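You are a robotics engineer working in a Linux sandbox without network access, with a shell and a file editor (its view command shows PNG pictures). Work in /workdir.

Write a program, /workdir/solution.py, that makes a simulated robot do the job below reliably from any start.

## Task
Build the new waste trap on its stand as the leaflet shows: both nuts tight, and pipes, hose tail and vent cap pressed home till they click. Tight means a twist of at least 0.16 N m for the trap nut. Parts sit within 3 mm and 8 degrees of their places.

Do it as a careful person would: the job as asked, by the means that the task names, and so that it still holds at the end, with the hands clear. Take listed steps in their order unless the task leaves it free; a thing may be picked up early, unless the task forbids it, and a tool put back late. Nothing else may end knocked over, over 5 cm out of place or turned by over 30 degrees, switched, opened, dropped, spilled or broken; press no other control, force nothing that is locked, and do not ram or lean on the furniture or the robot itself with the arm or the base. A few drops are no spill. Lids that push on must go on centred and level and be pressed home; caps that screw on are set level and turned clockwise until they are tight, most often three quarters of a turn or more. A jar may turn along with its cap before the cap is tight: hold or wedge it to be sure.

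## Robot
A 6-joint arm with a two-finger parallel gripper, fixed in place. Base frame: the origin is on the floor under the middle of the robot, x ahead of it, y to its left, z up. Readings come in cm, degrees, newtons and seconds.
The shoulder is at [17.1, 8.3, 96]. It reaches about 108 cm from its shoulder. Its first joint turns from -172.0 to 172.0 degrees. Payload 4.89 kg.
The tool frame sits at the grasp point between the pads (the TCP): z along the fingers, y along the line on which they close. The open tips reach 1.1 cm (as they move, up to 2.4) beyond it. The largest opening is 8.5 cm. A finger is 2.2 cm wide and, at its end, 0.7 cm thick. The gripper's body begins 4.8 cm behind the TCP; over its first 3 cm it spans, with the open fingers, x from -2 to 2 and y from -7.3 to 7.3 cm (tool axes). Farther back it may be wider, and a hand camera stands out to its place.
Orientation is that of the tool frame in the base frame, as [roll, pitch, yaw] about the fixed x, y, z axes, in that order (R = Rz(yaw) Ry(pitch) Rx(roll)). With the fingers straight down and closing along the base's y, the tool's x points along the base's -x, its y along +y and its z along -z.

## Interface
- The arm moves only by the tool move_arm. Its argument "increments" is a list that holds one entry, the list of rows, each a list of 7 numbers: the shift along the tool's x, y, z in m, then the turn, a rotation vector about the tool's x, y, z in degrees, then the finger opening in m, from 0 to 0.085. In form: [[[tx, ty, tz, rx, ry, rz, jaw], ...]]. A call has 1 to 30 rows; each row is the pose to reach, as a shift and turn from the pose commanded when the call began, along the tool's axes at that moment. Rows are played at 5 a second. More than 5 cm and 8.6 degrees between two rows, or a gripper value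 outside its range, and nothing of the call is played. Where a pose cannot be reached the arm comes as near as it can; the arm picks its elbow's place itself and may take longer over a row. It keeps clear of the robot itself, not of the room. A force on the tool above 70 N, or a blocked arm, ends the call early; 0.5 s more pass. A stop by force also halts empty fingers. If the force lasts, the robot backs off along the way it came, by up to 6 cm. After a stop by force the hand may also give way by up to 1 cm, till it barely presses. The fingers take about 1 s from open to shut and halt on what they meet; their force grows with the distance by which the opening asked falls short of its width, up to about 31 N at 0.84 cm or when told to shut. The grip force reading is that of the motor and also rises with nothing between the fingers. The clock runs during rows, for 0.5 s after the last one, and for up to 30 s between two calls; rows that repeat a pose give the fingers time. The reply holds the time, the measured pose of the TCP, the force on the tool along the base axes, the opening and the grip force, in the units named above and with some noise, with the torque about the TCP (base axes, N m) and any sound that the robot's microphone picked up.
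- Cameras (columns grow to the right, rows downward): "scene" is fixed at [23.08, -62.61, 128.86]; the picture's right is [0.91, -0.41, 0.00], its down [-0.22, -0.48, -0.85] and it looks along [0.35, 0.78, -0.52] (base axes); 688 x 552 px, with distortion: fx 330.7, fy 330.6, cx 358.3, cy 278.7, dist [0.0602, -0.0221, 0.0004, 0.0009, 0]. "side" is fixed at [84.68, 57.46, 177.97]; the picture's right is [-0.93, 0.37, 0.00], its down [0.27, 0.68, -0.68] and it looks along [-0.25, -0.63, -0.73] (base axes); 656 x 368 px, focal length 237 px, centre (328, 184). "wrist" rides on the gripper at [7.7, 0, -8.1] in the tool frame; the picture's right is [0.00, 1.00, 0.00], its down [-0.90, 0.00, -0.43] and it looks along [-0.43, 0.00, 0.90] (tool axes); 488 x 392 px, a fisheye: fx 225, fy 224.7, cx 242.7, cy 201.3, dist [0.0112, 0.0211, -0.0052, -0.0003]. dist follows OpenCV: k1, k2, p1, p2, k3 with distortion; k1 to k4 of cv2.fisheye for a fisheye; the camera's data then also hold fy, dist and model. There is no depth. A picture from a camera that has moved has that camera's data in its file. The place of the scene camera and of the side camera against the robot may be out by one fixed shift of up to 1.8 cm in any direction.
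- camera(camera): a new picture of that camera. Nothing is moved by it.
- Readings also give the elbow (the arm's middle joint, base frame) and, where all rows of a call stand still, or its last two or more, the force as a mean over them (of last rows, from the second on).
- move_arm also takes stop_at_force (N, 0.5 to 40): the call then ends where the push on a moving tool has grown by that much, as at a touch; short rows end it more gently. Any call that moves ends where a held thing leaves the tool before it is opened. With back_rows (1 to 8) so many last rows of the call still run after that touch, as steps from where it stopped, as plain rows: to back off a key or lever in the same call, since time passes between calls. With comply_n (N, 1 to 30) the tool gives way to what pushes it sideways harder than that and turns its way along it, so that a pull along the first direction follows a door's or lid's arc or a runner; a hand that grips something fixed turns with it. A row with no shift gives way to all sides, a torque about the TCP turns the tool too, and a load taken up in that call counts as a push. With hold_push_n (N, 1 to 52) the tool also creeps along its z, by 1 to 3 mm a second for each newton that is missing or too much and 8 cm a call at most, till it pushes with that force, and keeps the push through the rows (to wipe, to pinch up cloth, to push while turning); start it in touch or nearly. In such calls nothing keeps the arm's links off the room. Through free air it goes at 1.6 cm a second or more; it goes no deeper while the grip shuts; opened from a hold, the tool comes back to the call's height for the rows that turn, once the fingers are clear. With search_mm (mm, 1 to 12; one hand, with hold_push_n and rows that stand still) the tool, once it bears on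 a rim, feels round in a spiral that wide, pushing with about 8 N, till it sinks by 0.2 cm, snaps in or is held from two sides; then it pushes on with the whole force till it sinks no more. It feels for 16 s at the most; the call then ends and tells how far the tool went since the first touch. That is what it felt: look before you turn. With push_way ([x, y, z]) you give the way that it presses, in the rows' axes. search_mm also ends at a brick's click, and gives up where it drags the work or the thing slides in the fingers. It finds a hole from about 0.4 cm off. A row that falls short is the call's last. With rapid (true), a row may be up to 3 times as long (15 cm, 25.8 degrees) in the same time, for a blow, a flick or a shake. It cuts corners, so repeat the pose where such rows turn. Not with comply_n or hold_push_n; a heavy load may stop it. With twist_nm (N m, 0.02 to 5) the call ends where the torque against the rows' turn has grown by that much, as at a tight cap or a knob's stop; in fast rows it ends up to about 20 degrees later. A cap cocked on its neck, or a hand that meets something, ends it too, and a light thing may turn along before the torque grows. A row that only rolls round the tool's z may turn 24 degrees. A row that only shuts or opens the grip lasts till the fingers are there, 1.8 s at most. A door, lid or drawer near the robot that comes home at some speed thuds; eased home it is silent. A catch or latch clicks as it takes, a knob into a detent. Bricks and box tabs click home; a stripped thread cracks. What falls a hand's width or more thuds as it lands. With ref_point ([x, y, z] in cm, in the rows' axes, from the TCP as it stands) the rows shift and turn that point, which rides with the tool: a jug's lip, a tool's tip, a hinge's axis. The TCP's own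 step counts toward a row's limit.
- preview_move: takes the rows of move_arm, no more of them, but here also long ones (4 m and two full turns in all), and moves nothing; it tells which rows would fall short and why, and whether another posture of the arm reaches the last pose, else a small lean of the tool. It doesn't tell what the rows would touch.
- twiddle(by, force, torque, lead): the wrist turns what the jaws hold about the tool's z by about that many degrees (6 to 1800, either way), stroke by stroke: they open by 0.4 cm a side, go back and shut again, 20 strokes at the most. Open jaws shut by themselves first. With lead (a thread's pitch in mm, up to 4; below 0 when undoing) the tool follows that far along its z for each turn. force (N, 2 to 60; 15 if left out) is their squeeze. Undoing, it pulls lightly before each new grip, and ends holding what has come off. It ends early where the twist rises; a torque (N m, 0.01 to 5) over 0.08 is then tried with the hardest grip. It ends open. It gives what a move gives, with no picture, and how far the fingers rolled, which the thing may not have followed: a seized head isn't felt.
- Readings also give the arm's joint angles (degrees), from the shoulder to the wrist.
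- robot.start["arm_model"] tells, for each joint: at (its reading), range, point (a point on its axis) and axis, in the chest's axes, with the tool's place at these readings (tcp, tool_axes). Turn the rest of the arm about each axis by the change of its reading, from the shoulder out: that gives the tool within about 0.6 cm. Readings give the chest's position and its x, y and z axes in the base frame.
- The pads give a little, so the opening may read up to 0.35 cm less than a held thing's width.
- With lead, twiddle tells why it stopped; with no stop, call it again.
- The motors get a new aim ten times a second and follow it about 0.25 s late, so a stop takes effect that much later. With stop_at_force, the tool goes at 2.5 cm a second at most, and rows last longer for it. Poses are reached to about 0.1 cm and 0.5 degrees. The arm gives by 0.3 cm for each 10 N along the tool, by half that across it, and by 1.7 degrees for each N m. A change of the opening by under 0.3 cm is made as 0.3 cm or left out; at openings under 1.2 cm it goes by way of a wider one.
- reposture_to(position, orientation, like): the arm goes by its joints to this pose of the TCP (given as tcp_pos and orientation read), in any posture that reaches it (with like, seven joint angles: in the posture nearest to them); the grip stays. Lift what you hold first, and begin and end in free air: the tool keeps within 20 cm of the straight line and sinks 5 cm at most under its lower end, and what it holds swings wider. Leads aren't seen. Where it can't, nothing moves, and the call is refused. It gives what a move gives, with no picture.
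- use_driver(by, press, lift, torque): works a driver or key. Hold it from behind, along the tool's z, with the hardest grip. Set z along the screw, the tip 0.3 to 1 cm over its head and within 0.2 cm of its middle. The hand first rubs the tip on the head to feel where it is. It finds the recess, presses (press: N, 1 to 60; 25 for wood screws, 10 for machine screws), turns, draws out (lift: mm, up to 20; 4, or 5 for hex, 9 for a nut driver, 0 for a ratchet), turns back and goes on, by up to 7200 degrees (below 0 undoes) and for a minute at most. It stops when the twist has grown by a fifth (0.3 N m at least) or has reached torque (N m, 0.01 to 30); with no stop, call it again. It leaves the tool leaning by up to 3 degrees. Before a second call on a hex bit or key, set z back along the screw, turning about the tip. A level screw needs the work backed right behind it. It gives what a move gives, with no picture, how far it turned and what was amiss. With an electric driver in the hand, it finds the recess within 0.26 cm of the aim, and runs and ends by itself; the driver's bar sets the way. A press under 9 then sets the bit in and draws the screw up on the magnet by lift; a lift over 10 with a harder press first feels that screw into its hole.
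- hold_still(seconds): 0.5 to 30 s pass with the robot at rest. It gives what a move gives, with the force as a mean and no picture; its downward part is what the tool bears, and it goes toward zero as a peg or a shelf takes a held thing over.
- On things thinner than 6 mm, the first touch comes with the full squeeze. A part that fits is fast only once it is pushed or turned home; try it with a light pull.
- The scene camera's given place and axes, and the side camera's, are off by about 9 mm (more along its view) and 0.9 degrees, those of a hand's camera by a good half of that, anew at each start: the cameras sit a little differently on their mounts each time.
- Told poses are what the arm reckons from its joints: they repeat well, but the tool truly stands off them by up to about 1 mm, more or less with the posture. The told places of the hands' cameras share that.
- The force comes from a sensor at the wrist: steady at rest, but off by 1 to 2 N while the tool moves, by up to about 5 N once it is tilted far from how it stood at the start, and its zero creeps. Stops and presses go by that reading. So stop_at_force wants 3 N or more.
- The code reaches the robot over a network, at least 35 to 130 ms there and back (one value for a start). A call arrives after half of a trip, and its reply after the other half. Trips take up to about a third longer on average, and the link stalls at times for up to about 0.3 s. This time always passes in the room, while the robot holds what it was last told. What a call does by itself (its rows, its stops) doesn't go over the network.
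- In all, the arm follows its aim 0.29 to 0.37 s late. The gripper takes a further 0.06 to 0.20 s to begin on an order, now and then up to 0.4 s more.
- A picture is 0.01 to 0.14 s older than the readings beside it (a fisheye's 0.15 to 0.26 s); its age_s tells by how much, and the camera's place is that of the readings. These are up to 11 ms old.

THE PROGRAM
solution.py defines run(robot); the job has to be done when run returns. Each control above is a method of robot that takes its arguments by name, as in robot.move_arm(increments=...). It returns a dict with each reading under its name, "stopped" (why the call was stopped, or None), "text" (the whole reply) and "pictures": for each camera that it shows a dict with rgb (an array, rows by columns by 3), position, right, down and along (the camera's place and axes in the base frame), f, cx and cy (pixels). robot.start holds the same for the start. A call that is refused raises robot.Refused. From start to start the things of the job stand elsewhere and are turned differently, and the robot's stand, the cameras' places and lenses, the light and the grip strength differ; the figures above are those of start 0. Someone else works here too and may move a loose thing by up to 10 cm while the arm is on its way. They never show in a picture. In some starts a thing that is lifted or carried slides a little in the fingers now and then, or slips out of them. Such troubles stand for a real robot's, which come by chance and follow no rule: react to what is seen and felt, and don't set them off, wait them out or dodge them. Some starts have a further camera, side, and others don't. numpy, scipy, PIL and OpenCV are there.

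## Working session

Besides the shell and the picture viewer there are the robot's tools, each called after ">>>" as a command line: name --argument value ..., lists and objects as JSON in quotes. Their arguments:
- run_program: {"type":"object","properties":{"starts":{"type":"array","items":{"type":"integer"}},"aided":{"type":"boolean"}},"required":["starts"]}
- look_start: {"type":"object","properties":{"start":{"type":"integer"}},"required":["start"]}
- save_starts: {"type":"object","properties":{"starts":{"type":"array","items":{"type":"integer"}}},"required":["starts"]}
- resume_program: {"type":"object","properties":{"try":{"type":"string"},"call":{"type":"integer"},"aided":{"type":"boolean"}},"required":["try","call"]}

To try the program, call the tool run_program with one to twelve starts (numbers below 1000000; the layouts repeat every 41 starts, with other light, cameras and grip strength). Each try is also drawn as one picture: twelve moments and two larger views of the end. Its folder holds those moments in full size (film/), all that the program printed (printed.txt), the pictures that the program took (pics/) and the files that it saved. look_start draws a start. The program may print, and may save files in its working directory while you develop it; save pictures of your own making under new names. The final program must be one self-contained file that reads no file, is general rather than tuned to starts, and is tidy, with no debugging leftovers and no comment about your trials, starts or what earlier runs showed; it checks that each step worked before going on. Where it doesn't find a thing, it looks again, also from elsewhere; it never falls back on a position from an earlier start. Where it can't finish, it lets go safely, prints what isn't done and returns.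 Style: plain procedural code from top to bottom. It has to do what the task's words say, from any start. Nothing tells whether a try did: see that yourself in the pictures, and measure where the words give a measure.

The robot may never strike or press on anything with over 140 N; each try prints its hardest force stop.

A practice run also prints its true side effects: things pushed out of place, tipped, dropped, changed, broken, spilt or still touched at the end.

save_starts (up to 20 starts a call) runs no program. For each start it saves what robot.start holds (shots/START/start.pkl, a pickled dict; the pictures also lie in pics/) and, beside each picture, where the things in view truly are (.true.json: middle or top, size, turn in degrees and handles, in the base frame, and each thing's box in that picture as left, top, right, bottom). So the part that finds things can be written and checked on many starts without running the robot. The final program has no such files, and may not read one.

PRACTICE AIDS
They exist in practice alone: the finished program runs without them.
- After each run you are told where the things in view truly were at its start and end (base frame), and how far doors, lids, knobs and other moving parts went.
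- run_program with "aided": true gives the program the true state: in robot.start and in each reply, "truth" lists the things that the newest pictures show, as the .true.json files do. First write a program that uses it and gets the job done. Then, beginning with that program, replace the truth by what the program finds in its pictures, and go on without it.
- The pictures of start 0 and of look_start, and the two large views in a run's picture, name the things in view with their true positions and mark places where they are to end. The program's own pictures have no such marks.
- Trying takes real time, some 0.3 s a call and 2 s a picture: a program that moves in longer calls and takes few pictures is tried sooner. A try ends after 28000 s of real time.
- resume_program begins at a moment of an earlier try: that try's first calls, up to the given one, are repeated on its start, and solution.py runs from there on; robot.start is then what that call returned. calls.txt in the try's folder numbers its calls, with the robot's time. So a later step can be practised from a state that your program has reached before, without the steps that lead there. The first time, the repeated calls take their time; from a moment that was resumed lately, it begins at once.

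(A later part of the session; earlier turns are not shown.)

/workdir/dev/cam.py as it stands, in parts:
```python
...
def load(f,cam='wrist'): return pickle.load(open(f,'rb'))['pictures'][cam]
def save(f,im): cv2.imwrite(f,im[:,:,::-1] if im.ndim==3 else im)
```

View /workdir/pics/a.png

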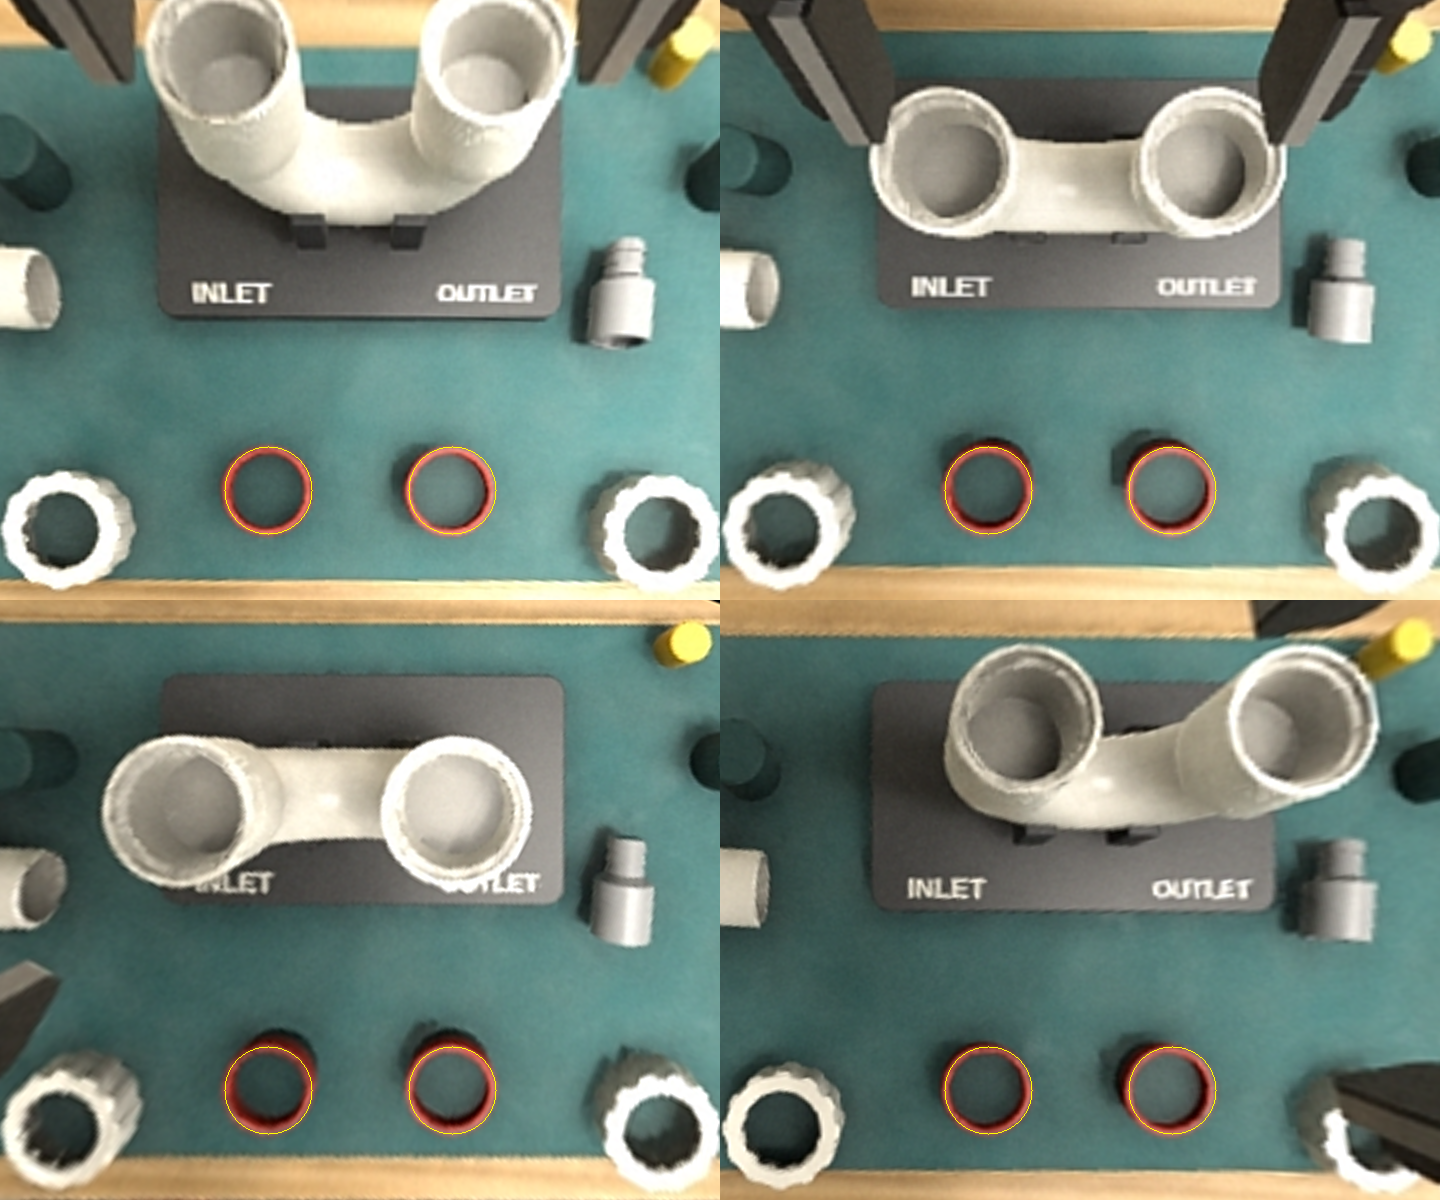

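```bash
cd /workdir; cat > dev/vis0.py <<'E'
import numpy as np, cv2, pickle, glob
from scipy.spatial.transform import Rotation as Rot
def unit(v): v=np.asarray(v,float); return v/(np.linalg.norm(v,axis=-1,keepdims=True)+1e-12)
def mkview(p,c):
    A=np.array([p['right'],p['down'],p['along']],float); u,s,vt=np.linalg.svd(A); A=(u@vt).T
    return dict(img=p['rgb'].astype(np.float32),pos=p['position']+A@c[:3],R=A@Rot.from_rotvec(c[3:6]).as_matrix(),f=np.array([p['f'],p['fy']]),c=np.array([p['cx'],p['cy']]),d=p['dist'])
def loadv(f,c): return mkview(pickle.load(open(f,'rb'))['pictures']['wrist'],c)
def project(v,X):
    q=(X-v['pos'])@v['R']; r=np.hypot(q[...,0],q[...,1])+1e-12; th=np.arctan2(r,q[...,2]); t2=th*th; d=v['d']
    td=th*(1+t2*(d[0]+t2*(d[1]+t2*(d[2]+t2*d[3]))))
    return v['c']+v['f']*q[...,:2]*(td/r)[...,None]
def tube(z0,z1,ri,ro,o=(0,0,0),a=(0,0,1)):
    a=unit(a); return [*(np.array(o)+a*z0),*a,ri,ro,z1-z0]
def moved(T,R,p):
    W=np.array(T,float); W[:,:3]=W[:,:3]@R.T+p; W[:,3:6]=W[:,3:6]@R.T; return W
def hit(W,o,D,shrink=0.):
    rel=o-W[:,:3]; a=W[:,3:6]; oa=(rel*a).sum(1); op=rel-oa[:,None]*a
    da=D@a.T; da=np.where(abs(da)<1e-9,1e-9,da); A=np.maximum(1-da*da,1e-12); B=D@op.T; C=(op*op).sum(1)
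    def span(r):
        disc=B*B-A*(C-r*r); s=np.sqrt(np.maximum(disc,0)); return (-B-s)/A,(-B+s)/A
    s1=(shrink-oa)/da; s2=(W[:,8]-shrink-oa)/da
    t1,t2=span(W[:,7]-shrink); u1,u2=span(np.where(W[:,6]>0,W[:,6]+shrink,0))
    en=np.maximum(t1,np.minimum(s1,s2)); le=np.minimum(t2,np.maximum(s1,s2))
    en=np.where((u1<=en)&(en<u2),u2,en)
    return np.where((en<le)&(en>0),en,np.inf).min(1)
def edges(W,cam,N=40,M=12):
    X=[];T=[];ph=np.arange(N)*2*np.pi/N; fr=(np.arange(M)+.5)/M
    for w in W:
        o,a,ri,ro,L=w[:3],w[3:6],*w[6:]
        e1=unit(np.cross(a,[0.31,0.53,0.79])); e2=np.cross(a,e1)
        rad=np.cos(ph)[:,None]*e1+np.sin(ph)[:,None]*e2; tan=np.cross(a,rad)
        for r in ((ro,ri) if ri>0 else (ro,)):
            for z in (0,L): X.append(o+a*z+r*rad); T.append(tan)
        v=cam-o; v=v-(v@a)*a; dd=np.linalg.norm(v); v=v/dd; c=min(ro/dd,1); s=np.sqrt(1-c*c)
        m=M if L>0.7 else 2
        for sg in (1,-1):
            X.append(o+ro*(c*v+sg*s*np.cross(a,v))+((np.arange(m)+.5)/m*L)[:,None]*a); T.append(np.tile(a,(m,1)))
    return np.vstack(X),np.vstack(T)
def visible(W,v,X,T):
    d=X-v['pos']; dist=np.linalg.norm(d,axis=1); D=d/dist[:,None]
    ok=hit(W,v['pos'],D,0.015)>dist-0.05
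    w=unit(np.cross(T,D)); hp=hit(W,v['pos'],unit(d+0.1*w)); hm=hit(W,v['pos'],unit(d-0.1*w))
    side=np.isinf(hp)*1.-np.isinf(hm)
    w=np.where(side[:,None]<0,-w,w)
    return ok,side!=0,w
def sample(img,uv):
    return cv2.remap(img,uv[...,0].astype(np.float32),uv[...,1].astype(np.float32),cv2.INTER_CUBIC)
def search(v,uv,n,rng):
    s=np.arange(-rng-1,rng+1.01,0.5); P=sample(v['img'],uv[:,None]+s[None,:,None]*n[:,None])
    g=np.linalg.norm(P[:,2:]-P[:,:-2],axis=2); s=s[1:-1]
    pk=(g[:,1:-1]>=g[:,2:])&(g[:,1:-1]>=g[:,:-2])
    sc=pk*np.minimum(g[:,1:-1],60)*np.exp(-.5*(s[1:-1]/(0.6*rng))**2); k=sc.argmax(1)+1; i=np.arange(len(k))
    a,b,c=g[i,k-1],g[i,k],g[i,k+1]
    return s[k]+0.25*(a-c)/np.minimum(a-2*b+c,-1e-6), np.where(sc.max(1)>0,b,0)
def fit(build,x,free,views,rngs=(5,4,3,2,1.5,1.5,1.5),inner=0.4,prior=0.3):
    x=dict(x); x0=dict(x)
    for rng in rngs:
        J=[];r=[];wt=[]
        W=build(x); Ws=[build({**x,k:x[k]+1e-4}) for k in free]
        for v in views:
            X,T=edges(W,v['pos']); ok,sil,w=visible(W,v,X,T); uv=project(v,X)
            t=unit(project(v,X+0.01*T)-uv); n=np.stack([t[:,1],-t[:,0]],1)
            ok&=(uv[:,1]<245)|(abs(uv[:,0]-243)<65)
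            if rng>2.5: ok&=sil
            s,g=search(v,uv[ok],n[ok],rng)
            J.append(np.stack([((project(v,edges(Wk,v['pos'])[0])-uv)*n).sum(1)[ok]/1e-4 for Wk in Ws],1)); r.append(s)
            wt.append(np.clip((g-5)/25,0,1)*np.where(sil[ok],1,inner))
        J=np.vstack(J); r=np.concatenate(r); wt=np.concatenate(wt); dx=np.zeros(len(free)); pr=np.array([x0[k]-x[k] for k in free])
        for _ in range(6):
            e=r-J@dx; w=wt/(1+(e/(0.25*rng))**2)
            dx=np.linalg.solve(J.T@(J*w[:,None])+np.eye(len(free))/prior**2,J.T@(w*r)+pr/prior**2)
        for k,dk in zip(free,dx): x[k]+=dk
    return x,np.median(abs(e[wt>.3]))
def overlay(W,v,half=None,size=300,draw=True):
    X,T=edges(W,v['pos'],60,16); ok,sil,w=visible(W,v,X,T); uv=project(v,X)
    lo,hi=uv.min(0),uv.max(0); c=(lo+hi)/2; half=half or max(hi-lo)/2+6; k=size/(2*half)
    M=np.array([[k,0,size/2-k*c[0]],[0,k,size/2-k*c[1]]]); im=cv2.warpAffine(np.clip(v['img'],0,255).astype(np.uint8),M,(size,size),flags=cv2.INTER_CUBIC)
    if draw:
        for q,s in zip(uv[ok]@M[:,:2].T+M[:,2],sil[ok]): cv2.circle(im,(int(q[0]*16),int(q[1]*16)),14,(255,0,255) if s else (0,90,255),-1,cv2.LINE_AA,4)
    return im
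E
cat > dev/meas.py <<'E'
import sys; sys.path.insert(0,'dev')
from vis0 import *
R='runs/007_start0/'; c=np.load(R+'calib.npy')
def V(n): return [loadv(f,c) for f in sorted(glob.glob(R+n+'_?.pkl'))]
def posed(fn,R0):
    return lambda x: moved(fn(x),Rot.from_rotvec([x['rx'],x['ry'],x['rz']]).as_matrix()@R0,np.array([x['x'],x['y'],x['z']]))
def frame(a,b):
    a=unit(a); b=unit(b-a*(a@np.array(b,float))); return np.array([b,np.cross(a,b),a]).T
I=np.eye(3)
def job(n,fn,dims,p,R0=I,fixed=(),rot=('rx','ry'),vs=None):
    x=dict(dims,x=p[0],y=p[1],z=p[2],rx=0,ry=0,rz=0); vs=vs or V(n); b=posed(fn,R0)
    x,e=fit(b,x,['x','y','z',*rot],vs,(7,5,4,3),prior=1)
    x,e=fit(b,x,[k for k in dims if k not in fixed]+['x','y','z',*rot],vs,(3,2.5,2,1.5,1.5,1.5),prior=.2)
    print(n,'res %.2f'%e,' '.join('%s=%.3f'%kv for kv in x.items()))
    return np.hstack([overlay(b(x),v) for v in vs[:5]])
jobs=dict(
seal=lambda: job('seal5',lambda x:[tube(0,x['h'],x['ri'],x['ro'])],dict(h=.9,ri=1.88,ro=2.2),(58.1,5.6,76.1)),
gasket=lambda: job('gasket24',lambda x:[tube(0,x['h'],x['ri'],x['ro'])],dict(h=.8,ri=1.65,ro=2.6),(58.1,24.5,76.1)),
nut=lambda: job('nut15',lambda x:[tube(0,x['h']-.3,2.5,x['ro']),tube(x['h']-.3,x['h'],x['ri'],x['ro'])],dict(h=2.1,ri=1.9,ro=2.8),(60.8,12.7,75.1)),
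valve=lambda: job('valve-38',lambda x:[tube(0,x['h'],0,x['ro'])],dict(h=2.7,ro=.6),(81,-38.6,75.1)),
flo=lambda: job('float-15',lambda x:[tube(0,x['h'],0,x['ro'])],dict(h=2.4,ro=1),(80.6,-15.4,75.1)),
cap=lambda: job('cap-23',lambda x:[tube(0,x['h'],0,x['ro'])],dict(h=3.1,ro=1.7),(53.9,-23.1,75.1)),
strainer=lambda: job('strainer36',lambda x:[tube(0,x['h1'],x['ri'],x['ro']),tube(0,.2,0,x['ri']),tube(.2,x['h2'],0,x['rs']),tube(x['h2'],x['h'],0,x['rk'])],dict(h1=1.5,ri=2.35,ro=2.55,h2=2.6,rs=.3,h=3.8,rk=.8),(67.6,36.5,75.1)),
tail=lambda: job('tail-12',lambda x:[tube(0,x['h1'],x['ri'],x['ro']),tube(x['h1'],x['h'],x['r2i'],x['r2'])],dict(h1=3.1,ri=1.1,ro=1.45,h=5,r2i=.55,r2=.85),(68.2,-14.6,76.5),frame([.07,1,0],[0,0,1]),rot=('rx','rz')),
bowl=lambda: job('bowl32',lambda x:[tube(0,x['h1'],x['r1i'],x['r1']),tube(x['h1'],x['h2'],x['r2i'],x['r2']),tube(x['h2'],x['h'],x['r2i'],x['r3'])],dict(h1=2.2,r1i=1.3,r1=1.55,h2=4.4,r2i=2.6,r2=2.8,h=4.6,r3=4),(84.7,32,75.3),frame([.857,0,.515],[0,1,0]),rot=('ry','rz')),
inlet=lambda: job('pipe21',lambda x:[tube(0,x['h1'],x['ri'],x['ro']),tube(x['h1'],x['h'],x['ri'],x['rf']),tube(1.7,x['bx'],0,x['rb'],(0,0,x['bz']),(1,0,x['sl'])),tube(x['z0'],x['z1'],x['rri'],x['rr'],(x['bx'],0,0))],dict(h1=7.8,ri=1.6,ro=1.8,h=8.6,rf=2.6,bx=6.3,rb=.95,bz=4.6,sl=.1,z0=5.3,z1=7.8,rri=.7,rr=1.0),(68.2,16.7,76.9),frame([.03,1,.085],[1,0,-.15]),rot=('rx','ry','rz')),
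tee=lambda: job('tee-32',lambda x:[tube(0,x['h1'],x['ri'],x['ro']),tube(x['h1'],x['h2'],x['rsi'],x['rm']),tube(x['h2'],x['h'],x['rsi'],x['rs']),tube(1.5,x['bx'],x['rbi'],x['rb'],(0,0,x['bz']),(1,0,0))],dict(h1=4.5,ri=1.6,ro=1.8,h2=8.8,rsi=1.1,rm=2.1,h=10.6,rs=1.35,bx=5.2,rbi=1.7,rb=1.9,bz=6.6),(62.2,-34.4,77.1),frame([-.8,.6,0],[-.6,-.8,0]),rot=('rx','ry','rz')),
sock=lambda: job('sock',lambda x:sum([[tube(-x['h'],-x['d'],x['ri'],x['ro'],(0,s*x['dy'],0)),tube(-x['d'],0,x['rs'],x['ro'],(0,s*x['dy'],0))] for s in (1,-1)],[]),dict(h=4,d=.7,ri=1.9,ro=2.5,rs=2.25,dy=4.6),(73.1,1,86.1),rot=('rz',)),
)
if __name__=='__main__':
    cv2.imwrite('pics/a.png',np.vstack([jobs[k]() for k in sys.argv[1:]])[:,:,::-1])
E
python3 dev/meas.py seal gasket nut valve flo cap >/tmp/o; cat /tmp/o; python3 dev/meas.py strainer tail bowl inlet tee sock
```

```text
seal5 res 0.56 h=0.849 ri=1.936 ro=2.178 x=58.057 y=5.676 z=76.113 rx=-0.001 ry=-0.007 rz=0.000
gasket24 res 0.44 h=0.707 ri=1.698 ro=2.612 x=58.056 y=24.557 z=76.089 rx=0.000 ry=-0.005 rz=0.000
nut15 res 0.52 h=1.887 ri=1.930 ro=2.887 x=60.704 y=12.720 z=75.146 rx=-0.003 ry=-0.004 rz=0.000
valve-38 res 0.42 h=2.671 ro=0.549 x=80.981 y=-38.523 z=75.050 rx=0.017 ry=-0.002 rz=0.000
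float-15 res 0.44 h=2.325 ro=0.977 x=80.585 y=-15.337 z=75.074 rx=0.010 ry=-0.021 rz=0.000
cap-23 res 0.51 h=2.961 ro=1.755 x=53.924 y=-23.026 z=74.905 rx=-0.005 ry=-0.025 rz=0.000
strainer36 res 0.46 h1=1.531 ri=2.275 ro=2.542 h2=2.584 rs=0.391 h=3.709 rk=0.755 x=67.567 y=36.529 z=75.150 rx=-0.033 ry=-0.016 rz=0.000
tail-12 res 0.53 h1=3.117 ri=1.131 ro=1.410 h=4.979 r2i=0.549 r2=0.913 x=68.368 y=-14.463 z=76.248 rx=-0.212 ry=0.000 rz=0.055
bowl32 res 0.41 h1=2.226 r1i=1.336 r1=1.601 h2=4.491 r2i=2.650 r2=2.891 h=4.495 r3=3.956 x=84.791 y=32.031 z=75.341 rx=0.000 ry=0.011 rz=-0.013
pipe21 res 0.42 h1=7.757 ri=1.731 ro=1.889 h=8.553 rf=2.582 bx=6.166 rb=0.912 bz=4.713 sl=0.132 z0=5.381 z1=7.892 rri=0.716 rr=1.092 x=68.130 y=16.979 z=76.870 rx=0.017 ry=0.058 rz=-0.015
tee-32 res 0.39 h1=4.550 ri=1.627 ro=1.897 h2=8.777 rsi=1.083 rm=2.100 h=10.536 rs=1.403 bx=5.190 rbi=1.663 rb=1.905 bz=6.884 x=62.210 y=-34.397 z=77.109 rx=0.016 ry=-0.007 rz=-0.009Traceback (most recent call last):
  File "/workdir/dev/meas.py", line 31, in <module>
    cv2.imwrite('pics/a.png',np.vstack([jobs[k]() for k in sys.argv[1:]])[:,:,::-1])
                                        ~~~~~~~^^
  File "/workdir/dev/meas.py", line 28, in <lambda>
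    sock=lambda: job('sock',lambda x:sum([[tube(-x['h'],-x['d'],x['ri'],x['ro'],(0,s*x['dy'],0)),tube(-x['d'],0,x['rs'],x['ro'],(0,s*x['dy'],0))] for s in (1,-1)],[]),dict(h=4,d=.7,ri=1.9,ro=2.5,rs=2.25,dy=4.6),(73.1,1,86.1),rot=('rz',)),
                 ~~~^^^^^^^^^^^^^^^^^^^^^^^^^^^^^^^^^^^^^^^^^^^^^^^^^^^^^^^^^^^^^^^^^^^^^^^^^^^^^^^^^^^^^^^^^^^^^^^^^^^^^^^^^^^^^^^^^^^^^^^^^^^^^^^^^^^^^^^^^^^^^^^^^^^^^^^^^^^^^^^^^^^^^^^^^^^^^^^^^^^^^^^^^^^^^^^^^^^^^^^^^^^^^^^^^^^^^^^^^
  File "/workdir/dev/meas.py", line 13, in job
    x,e=fit(b,x,[k for k in dims if k not in fixed]+['x','y','z',*rot],vs,(3,2.5,2,1.5,1.5,1.5),prior=.2)
        ~~~^^^^^^^^^^^^^^^^^^^^^^^^^^^^^^^^^^^^^^^^^^^^^^^^^^^^^^^^^^^^^^^^^^^^^^^^^^^^^^^^^^^^^^^^^^^^^^
  File "/workdir/dev/vis0.py", line 66, in fit
    J.append(np.stack([((project(v,edges(Wk,v['pos'])[0])-uv)*n).sum(1)[ok]/1e-4 for Wk in Ws],1)); r.append(s)
                         ~~~~~~~~~~~~~~~~~~~~~~~~~~~~~~~~^~~
ValueError: operands could not be broadcast together with shapes (736,2) (696,2) 
```

View /workdir/pics/a.png

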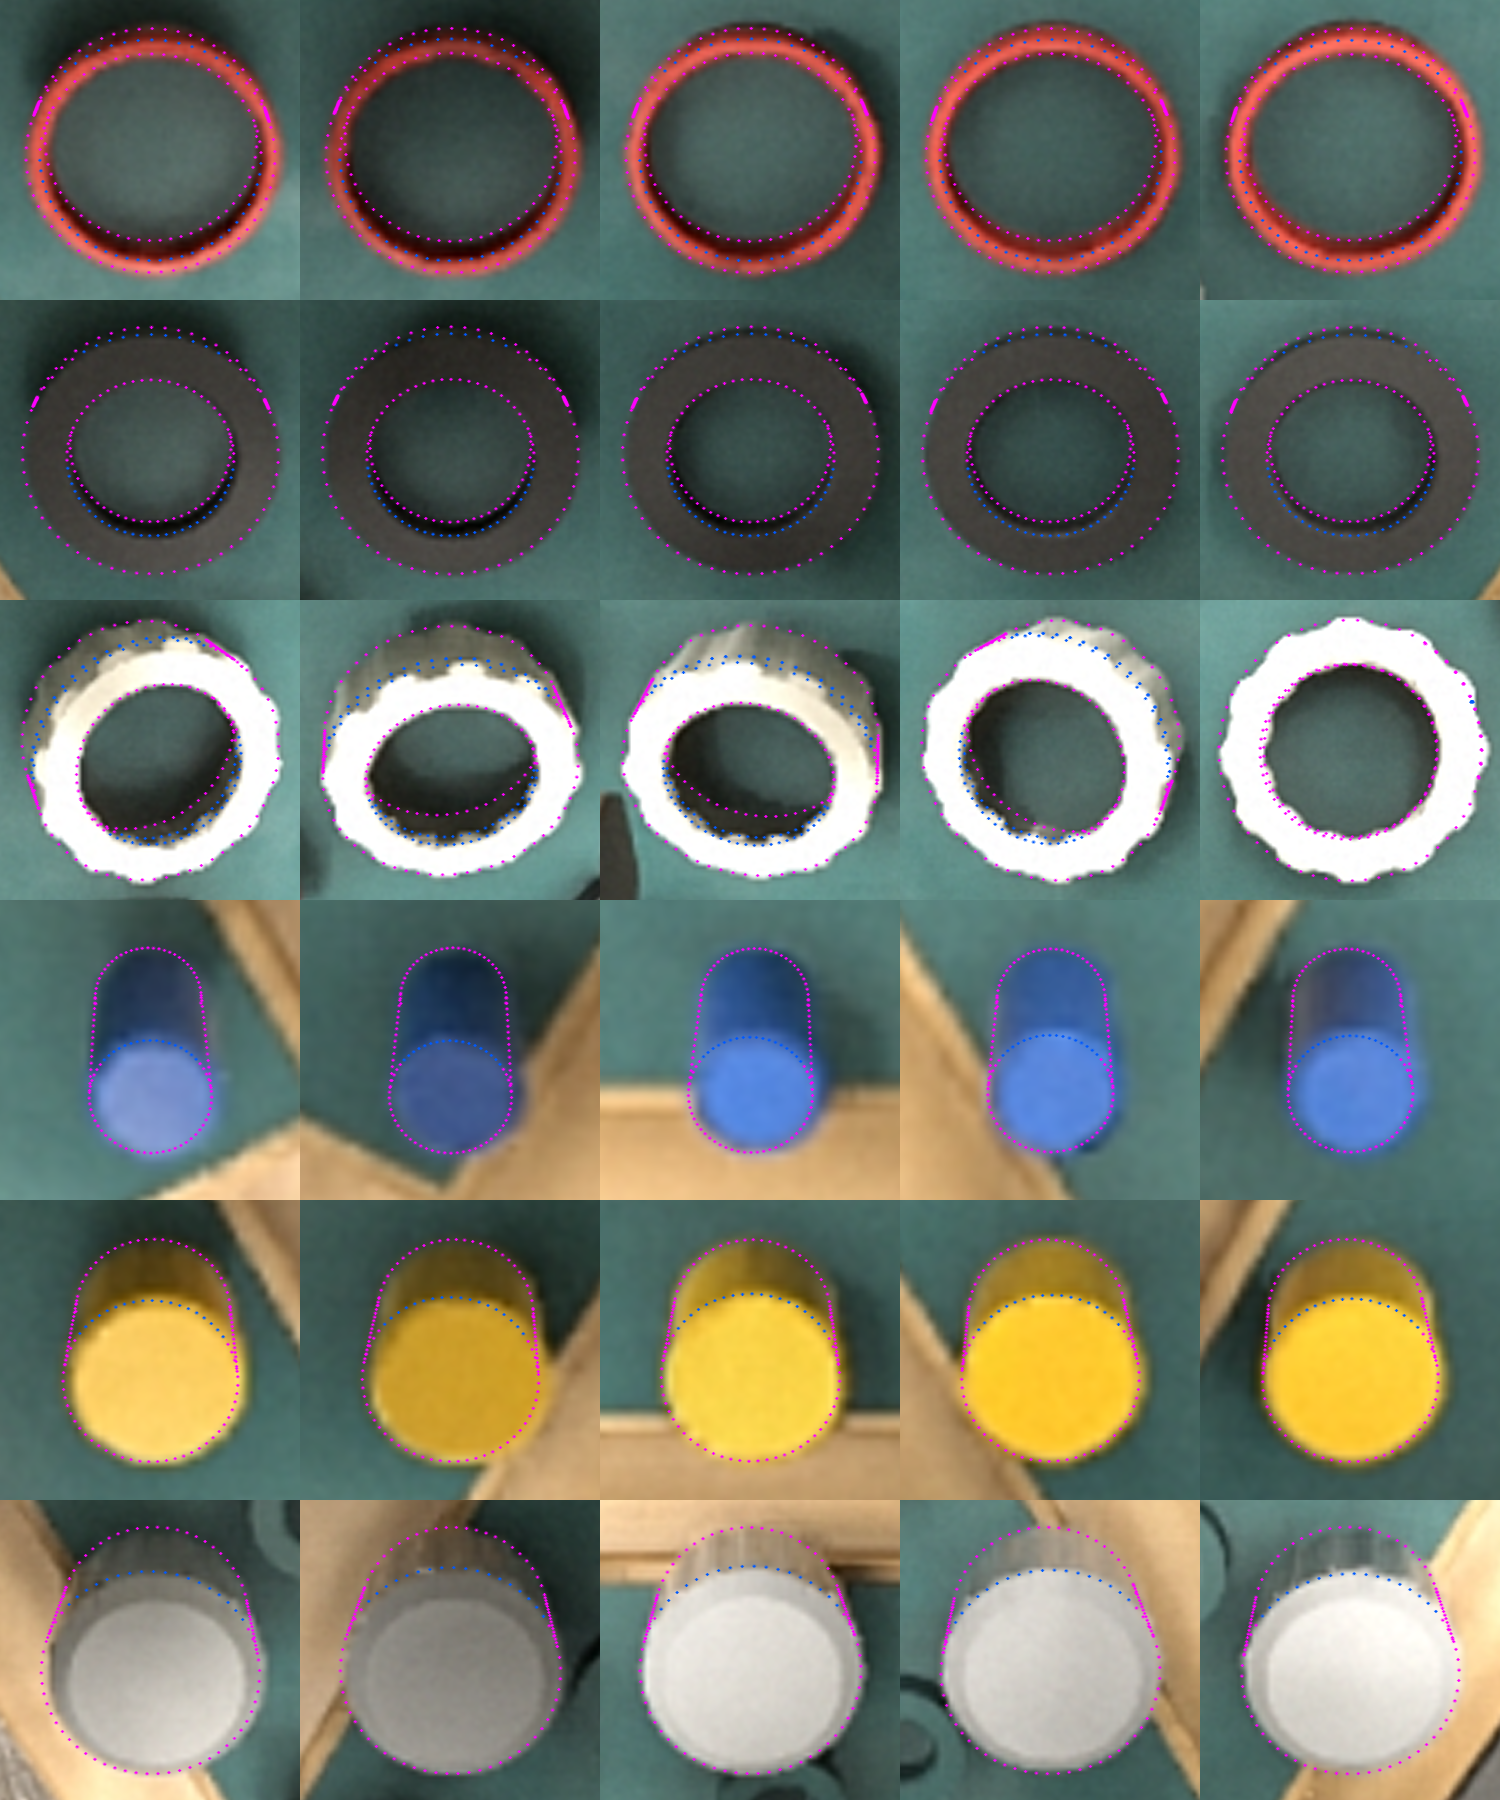

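```bash
cd /workdir; sed -i 's/m=M if L>0.7 else 2/m=M/' dev/vis0.py; cat > dev/joint.py <<'E'
import sys; sys.path.insert(0,'dev')
import meas; from meas import *
store={}
def job(n,fn,dims,p,R0=I,fixed=(),rot=('rx','ry'),vs=None):
    x=dict(dims,x=p[0],y=p[1],z=p[2],rx=0,ry=0,rz=0); vs=V(n); b=posed(fn,R0)
    x,e=fit(b,x,['x','y','z',*rot],vs,(7,5,4,3),prior=1)
    fs=sorted(glob.glob(R+n+'_?.pkl'))
    if n in('sock','seal5'): fs+=sorted(glob.glob(R+'cal_?.pkl'))
    store[n]=[b,x,list(dims)+['x','y','z',*rot],[pickle.load(open(f,'rb'))['pictures']['wrist'] for f in fs],dict(x)]
meas.job=job
for k in jobs: jobs[k]()
c=meas.c.copy()
for rng in (3,2.5,2,1.5,1.5,1.5,1.5):
    H=np.eye(6)*1e-2; g=np.zeros(6); back=[]; es={}
    for n,(b,x,free,ps,x0) in store.items():
        W=b(x); Ws=[b({**x,k:x[k]+1e-4}) for k in free]; J=[];K=[];r=[];wt=[]
        for p in ps:
            v=mkview(p,c); X,T=edges(W,v['pos']); ok,sil,w=visible(W,v,X,T); uv=project(v,X)
            t=unit(project(v,X+0.01*T)-uv); nn=np.stack([t[:,1],-t[:,0]],1); ok&=((uv[:,1]<240)|(abs(uv[:,0]-243)<65))&(uv[:,1]>5)&(np.hypot(*(uv-v['c']).T)<230)
            if not ok.any(): continue
            s,gg=search(v,uv[ok],nn[ok],rng)
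            J.append(np.stack([((project(v,edges(Wk,v['pos'])[0])-uv)*nn).sum(1)[ok]/1e-4 for Wk in Ws],1)); r.append(s)
            K.append(np.stack([((project(mkview(p,c+1e-5*np.eye(6)[i]),X)-uv)*nn).sum(1)[ok]/1e-5 for i in range(6)],1))
            wt.append(np.clip((gg-5)/25,0,1)*np.where(sil[ok],1,.4))
        J=np.vstack(J);K=np.vstack(K);r=np.concatenate(r);wt=np.concatenate(wt); w=wt/(1+(r/(0.3*rng))**2); es[n]=np.median(abs(r[wt>.3]))
        A=np.linalg.inv(J.T@(J*w[:,None])+np.eye(len(free))/.2**2); B=J.T@(K*w[:,None]); a=J.T@(w*r)+np.array([x0[k]-x[k] for k in free])/.2**2
        H+=K.T@(K*w[:,None])-B.T@A@B; g+=K.T@(w*r)-B.T@A@a; back.append((x,free,A,B,a))
    dc=np.linalg.solve(H,g); c+=dc
    for x,free,A,B,a in back:
        for k,d in zip(free,A@(a-B@dc)): x[k]+=d
    print(c[:3].round(3),np.degrees(c[3:]).round(3))
np.save(R+'calib2.npy',c)
ims=[]
for n,(b,x,free,ps,x0) in store.items():
    print(n,'res %.2f'%es[n],' '.join('%s=%.3f'%(k,x[k]) for k in free))
    if n[:4] in('stra','tail','bowl','pipe','tee-','sock'): ims.append(np.hstack([overlay(b(x),mkview(p,c),size=380,draw=i%2==0) for i,p in enumerate(ps[:4])]))
cv2.imwrite('pics/a.png',np.vstack(ims[:3])[:,:,::-1]); cv2.imwrite('pics/b.png',np.vstack(ims[3:])[:,:,::-1])
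E
python3 dev/joint.py
```

```text
[-0.078 -0.16  -1.334] [ 0.354 -0.781  0.185]
[-0.107 -0.168 -1.335] [ 0.339 -0.731  0.16 ]
[-0.12  -0.166 -1.337] [ 0.344 -0.705  0.145]
[-0.123 -0.163 -1.337] [ 0.351 -0.699  0.136]
[-0.126 -0.162 -1.337] [ 0.354 -0.695  0.132]
[-0.126 -0.161 -1.338] [ 0.355 -0.694  0.13 ]
[-0.127 -0.161 -1.338] [ 0.356 -0.693  0.13 ]
seal5 res 0.21 h=0.781 ri=1.932 ro=2.216 x=58.050 y=5.650 z=76.128 rx=0.017 ry=0.000
gasket24 res 0.30 h=0.718 ri=1.684 ro=2.605 x=58.056 y=24.535 z=76.076 rx=0.020 ry=-0.008
nut15 res 0.54 h=1.993 ri=1.919 ro=2.884 x=60.811 y=12.660 z=74.978 rx=-0.024 ry=-0.045
valve-38 res 0.31 h=2.555 ro=0.577 x=80.990 y=-38.528 z=75.069 rx=0.024 ry=0.003
float-15 res 0.23 h=2.236 ro=0.994 x=80.577 y=-15.352 z=75.096 rx=0.009 ry=-0.004
cap-23 res 0.27 h=2.895 ro=1.758 x=53.882 y=-23.025 z=74.936 rx=0.008 ry=-0.004
strainer36 res 0.27 h1=1.541 ri=2.286 ro=2.554 h2=2.438 rs=0.367 h=3.547 rk=0.792 x=67.569 y=36.527 z=75.089 rx=-0.009 ry=-0.005
tail-12 res 0.40 h1=3.121 ri=1.086 ro=1.414 h=4.985 r2i=0.550 r2=0.909 x=68.384 y=-14.467 z=76.135 rx=-0.191 rz=0.053
bowl32 res 0.18 h1=2.241 r1i=1.200 r1=1.599 h2=4.461 r2i=2.677 r2=2.887 h=4.463 r3=3.971 x=84.803 y=31.993 z=75.299 ry=0.005 rz=-0.006
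pipe21 res 0.24 h1=7.787 ri=1.747 ro=1.902 h=8.598 rf=2.604 bx=6.212 rb=0.912 bz=4.773 sl=0.126 z0=5.398 z1=7.954 rri=0.984 rr=1.101 x=68.116 y=16.937 z=76.826 rx=0.016 ry=0.063 rz=-0.013
tee-32 res 0.29 h1=4.530 ri=1.589 ro=1.903 h2=8.819 rsi=1.066 rm=2.106 h=10.577 rs=1.401 bx=5.232 rbi=1.681 rb=1.806 bz=6.793 x=62.227 y=-34.396 z=77.094 rx=0.025 ry=-0.013 rz=-0.007
sock res 0.28 h=3.567 d=0.388 ri=1.942 ro=2.516 rs=2.258 dy=4.602 x=73.061 y=1.039 z=85.959 rz=-0.002
```

View /workdir/pics/a.png

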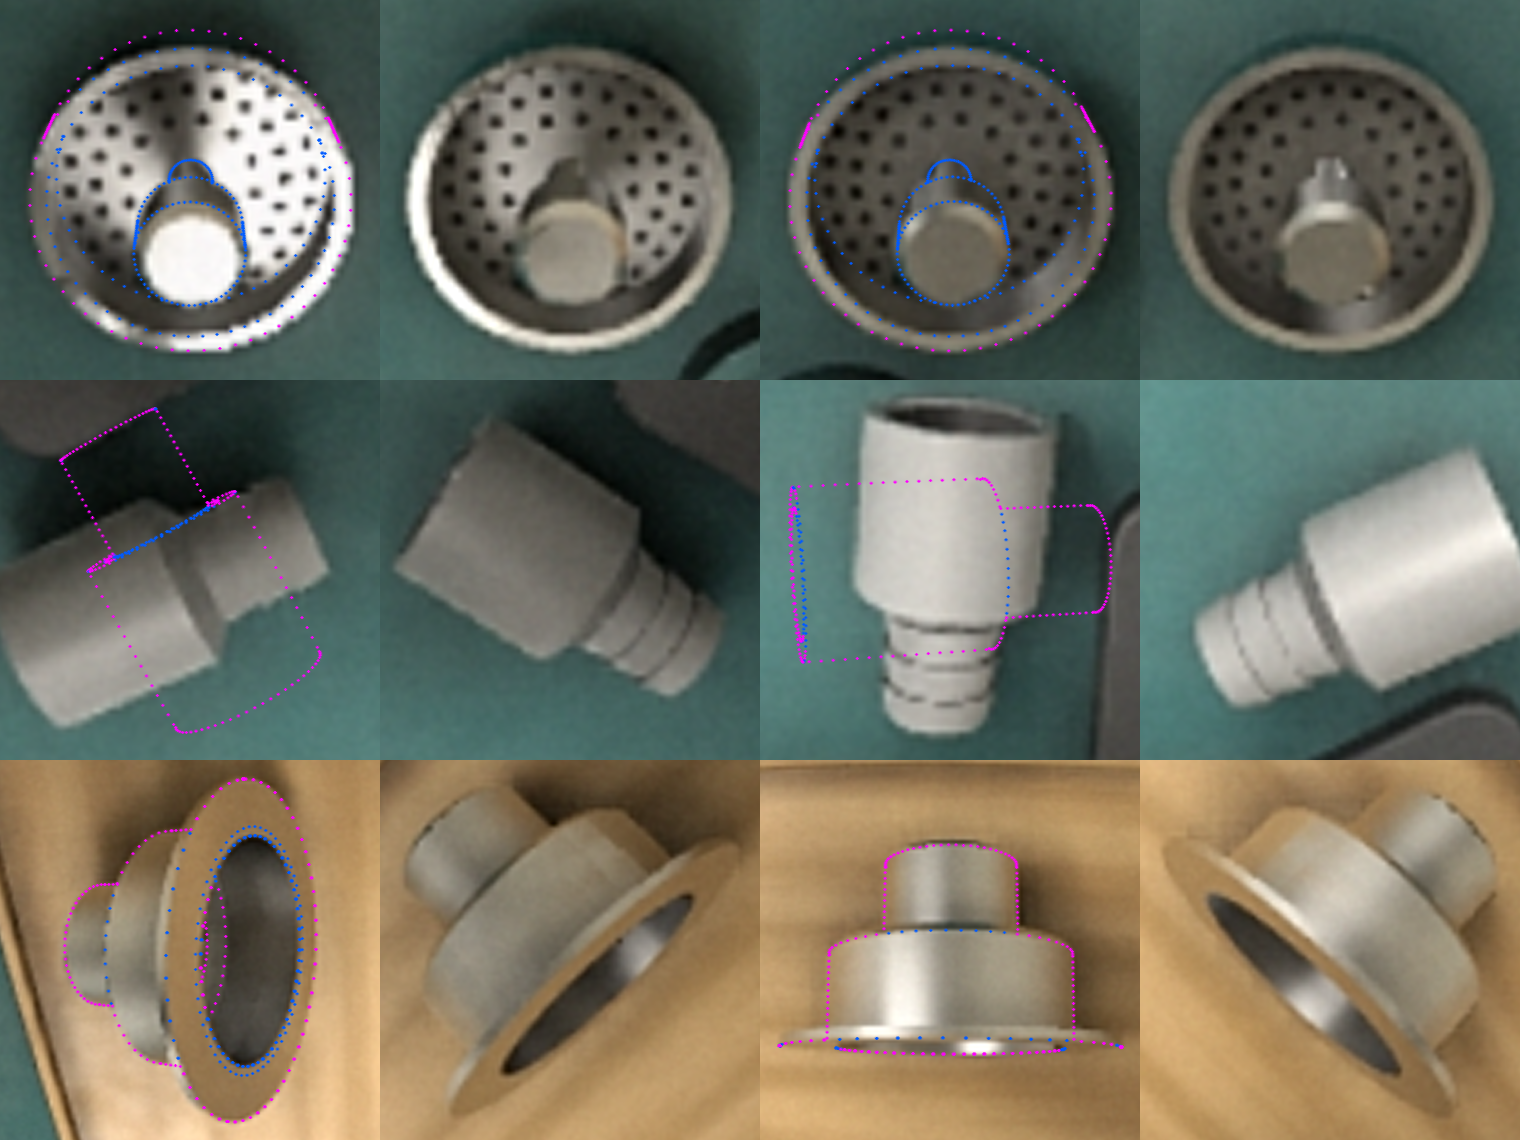

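View /workdir/pics/b.png

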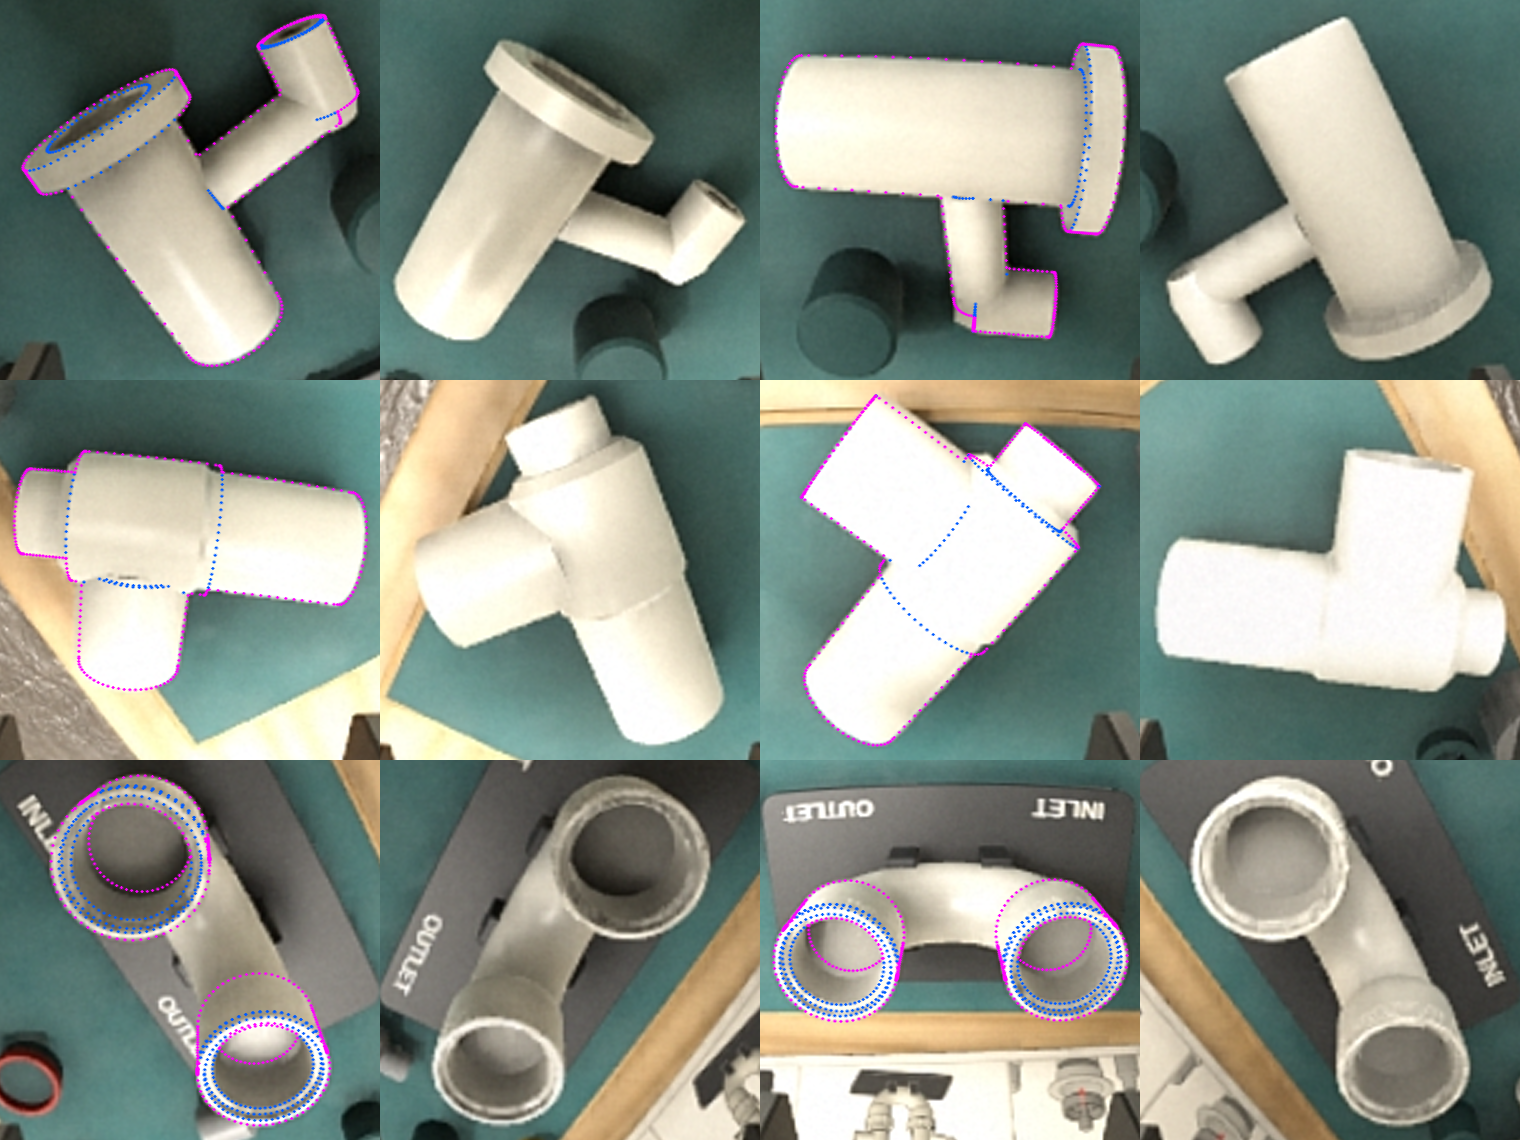

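```bash
cd /workdir
cat > dev/lib1.py <<'E'
import numpy as np, cv2, pickle
from scipy.spatial.transform import Rotation as Rot
class S: pass
def take(r):
    S.p=np.array(r['tcp_pos'],float); S.R=Rot.from_euler('xyz',r['orientation'],degrees=True).as_matrix(); S.last=r; return r
def init(robot):
    S.robot=robot; r=robot.start
    if 'tcp_pos' not in r: r=robot.hold_still(seconds=0.5)
    take(r); S.jaw=min(8.5,r['grip_width']) if r['finger_force']<8 else 0
def show(tag,r=None):
    r=r or S.last
    extra=[l for l in r['text'].split('\n') if l.split(':')[0] not in('time','tcp_pos','orientation','wrist_force','wrist_torque','grip_width','finger_force','joint angles','elbow','chest position','chest axes',"joints allow a turn about the tool's z of")]
    print(tag,'t',r['time'],r['tcp_pos'],r['orientation'],'F',r['wrist_force'],'T',r['wrist_torque'],'w',r['grip_width'],r['finger_force'],r['stopped'] or '',*extra)
def play(rows,**kw): return take(S.robot.move_arm(increments=[[[float(v) for v in x] for x in rows]],**kw))
def go(p,R=None,jaw=None,step=4.5,ang=8,rest=1,**kw):
    R=S.R if R is None else R; S.jaw=S.jaw if jaw is None else jaw
    while True:
        d=S.R.T@(np.array(p)-S.p); rv=Rot.from_matrix(S.R.T@R).as_rotvec(degrees=True)
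        n=max(1,int(np.ceil(max(np.linalg.norm(d)/step,np.linalg.norm(rv)/ang))))
        rows=[[*(d*k/n/100),*(rv*k/n),S.jaw/100] for k in range(1,n+1)]
        part=rows[:30-rest]; r=play(part+[part[-1]]*rest,**kw)
        if r['stopped'] or len(part)==n: return r
def grip(w,n=3): S.jaw=w; return play([[0,0,0,0,0,0,w/100]]*n)
def snap(name,cam='wrist'):
    r=S.robot.camera(camera=cam); r['reading']={k:v for k,v in S.last.items() if k!='pictures'}; pickle.dump(r,open(f'{name}.pkl','wb'))
    cv2.imwrite(f'{name}.png',r['pictures'][cam]['rgb'][:,:,::-1]); return r
def truth(r,name): print('   truth',[(t['centre'],t['yaw'],t['tilt']) for t in r['truth'] if name in t['name']])
DOWN=np.diag([-1.,1,-1])
def Rz(a): return Rot.from_euler('z',a,degrees=True).as_matrix()
def Ry(a): return Rot.from_euler('y',a,degrees=True).as_matrix()
def Rx(a): return Rot.from_euler('x',a,degrees=True).as_matrix()
CAM=np.array([7.7,0,-8.1])
def tip(w): return 1.1+np.sqrt(5.75**2-(3.7-(8.54-w)/2)**2)-4.4
E
cat > dev/body.py <<'E'
def run(robot):
    init(robot)
    go([62,-12,90],DOWN,4.4); go([62,-5,78.5],DOWN); show('hover')
    go([62,-5,76.5],DOWN,step=0.15,stop_at_force=4); show('touch board')
    go([62,-5,80],DOWN)
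    for i,(sy,ky) in enumerate(((5.65,5.64),(-3.55,-3.56))):
        go([58.05,sy,84],DOWN,5.2); go([58.05,sy,76.5+tip(4.4)],DOWN,step=1,stop_at_force=6); go([58.05,sy,76.5+tip(4.4)],DOWN); show('at seal')
        for w in ((4.6,4.3,4.0,3.0,0) if i==0 else (4.25,)): grip(w); show(f'grip {w}')
        truth(snap(f'a{i}'),'seal')
        if i==0: grip(5); grip(4.3); show('regrip')
        go([58.05,sy,91],DOWN); show('lifted'); truth(snap(f'b{i}'),'seal')
        go([73.06,ky,91],DOWN); go([73.06,ky,86.9+tip(4.4)],DOWN); go([73.06,ky,86.9+tip(4.4)],DOWN); show('over'); truth(snap(f'c{i}'),'seal')
        go([73.06,ky,85.5+tip(4.4)],DOWN,step=0.08,stop_at_force=4); show('down'); truth(snap(f'd{i}'),'seal')
        grip(5.2); show('open'); go([71,ky,92],DOWN); truth(snap(f'e{i}'),'seal')
    go([56,-14.2,92],DOWN,7); r=snap('n0'); truth(r,'nut')
    c=[t['centre'] for t in r['truth'] if 'nut' in t['name'] and t['centre'][1]<0][0]
    go([c[0],c[1],82],DOWN); go([c[0],c[1],75.6+tip(5.7)],DOWN,step=1,stop_at_force=6); grip(0); show('nut grip'); truth(snap('n1'),'nut')
    go([c[0],c[1],92],DOWN); R=Rz(90)@DOWN
    go([73.06,-3.56,92],R); go([73.06,-3.56,87.5+tip(5.7)],R); go([73.06,-3.56,87.5+tip(5.7)],R); show('over'); truth(snap('n2'),'nut')
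    go([73.06,-3.56,84.5+tip(5.7)],R,step=0.15,stop_at_force=4); show('down'); truth(snap('n3'),'nut')
    for k in range(4):
        play([[0,0,0,0,0,a,0] for a in np.arange(10,61,10)],hold_push_n=5,twist_nm=0.25); show('turn')
    truth(snap('n4'),'nut')
E
cat dev/lib1.py dev/body.py > solution.py
```

```text
(no output)
```

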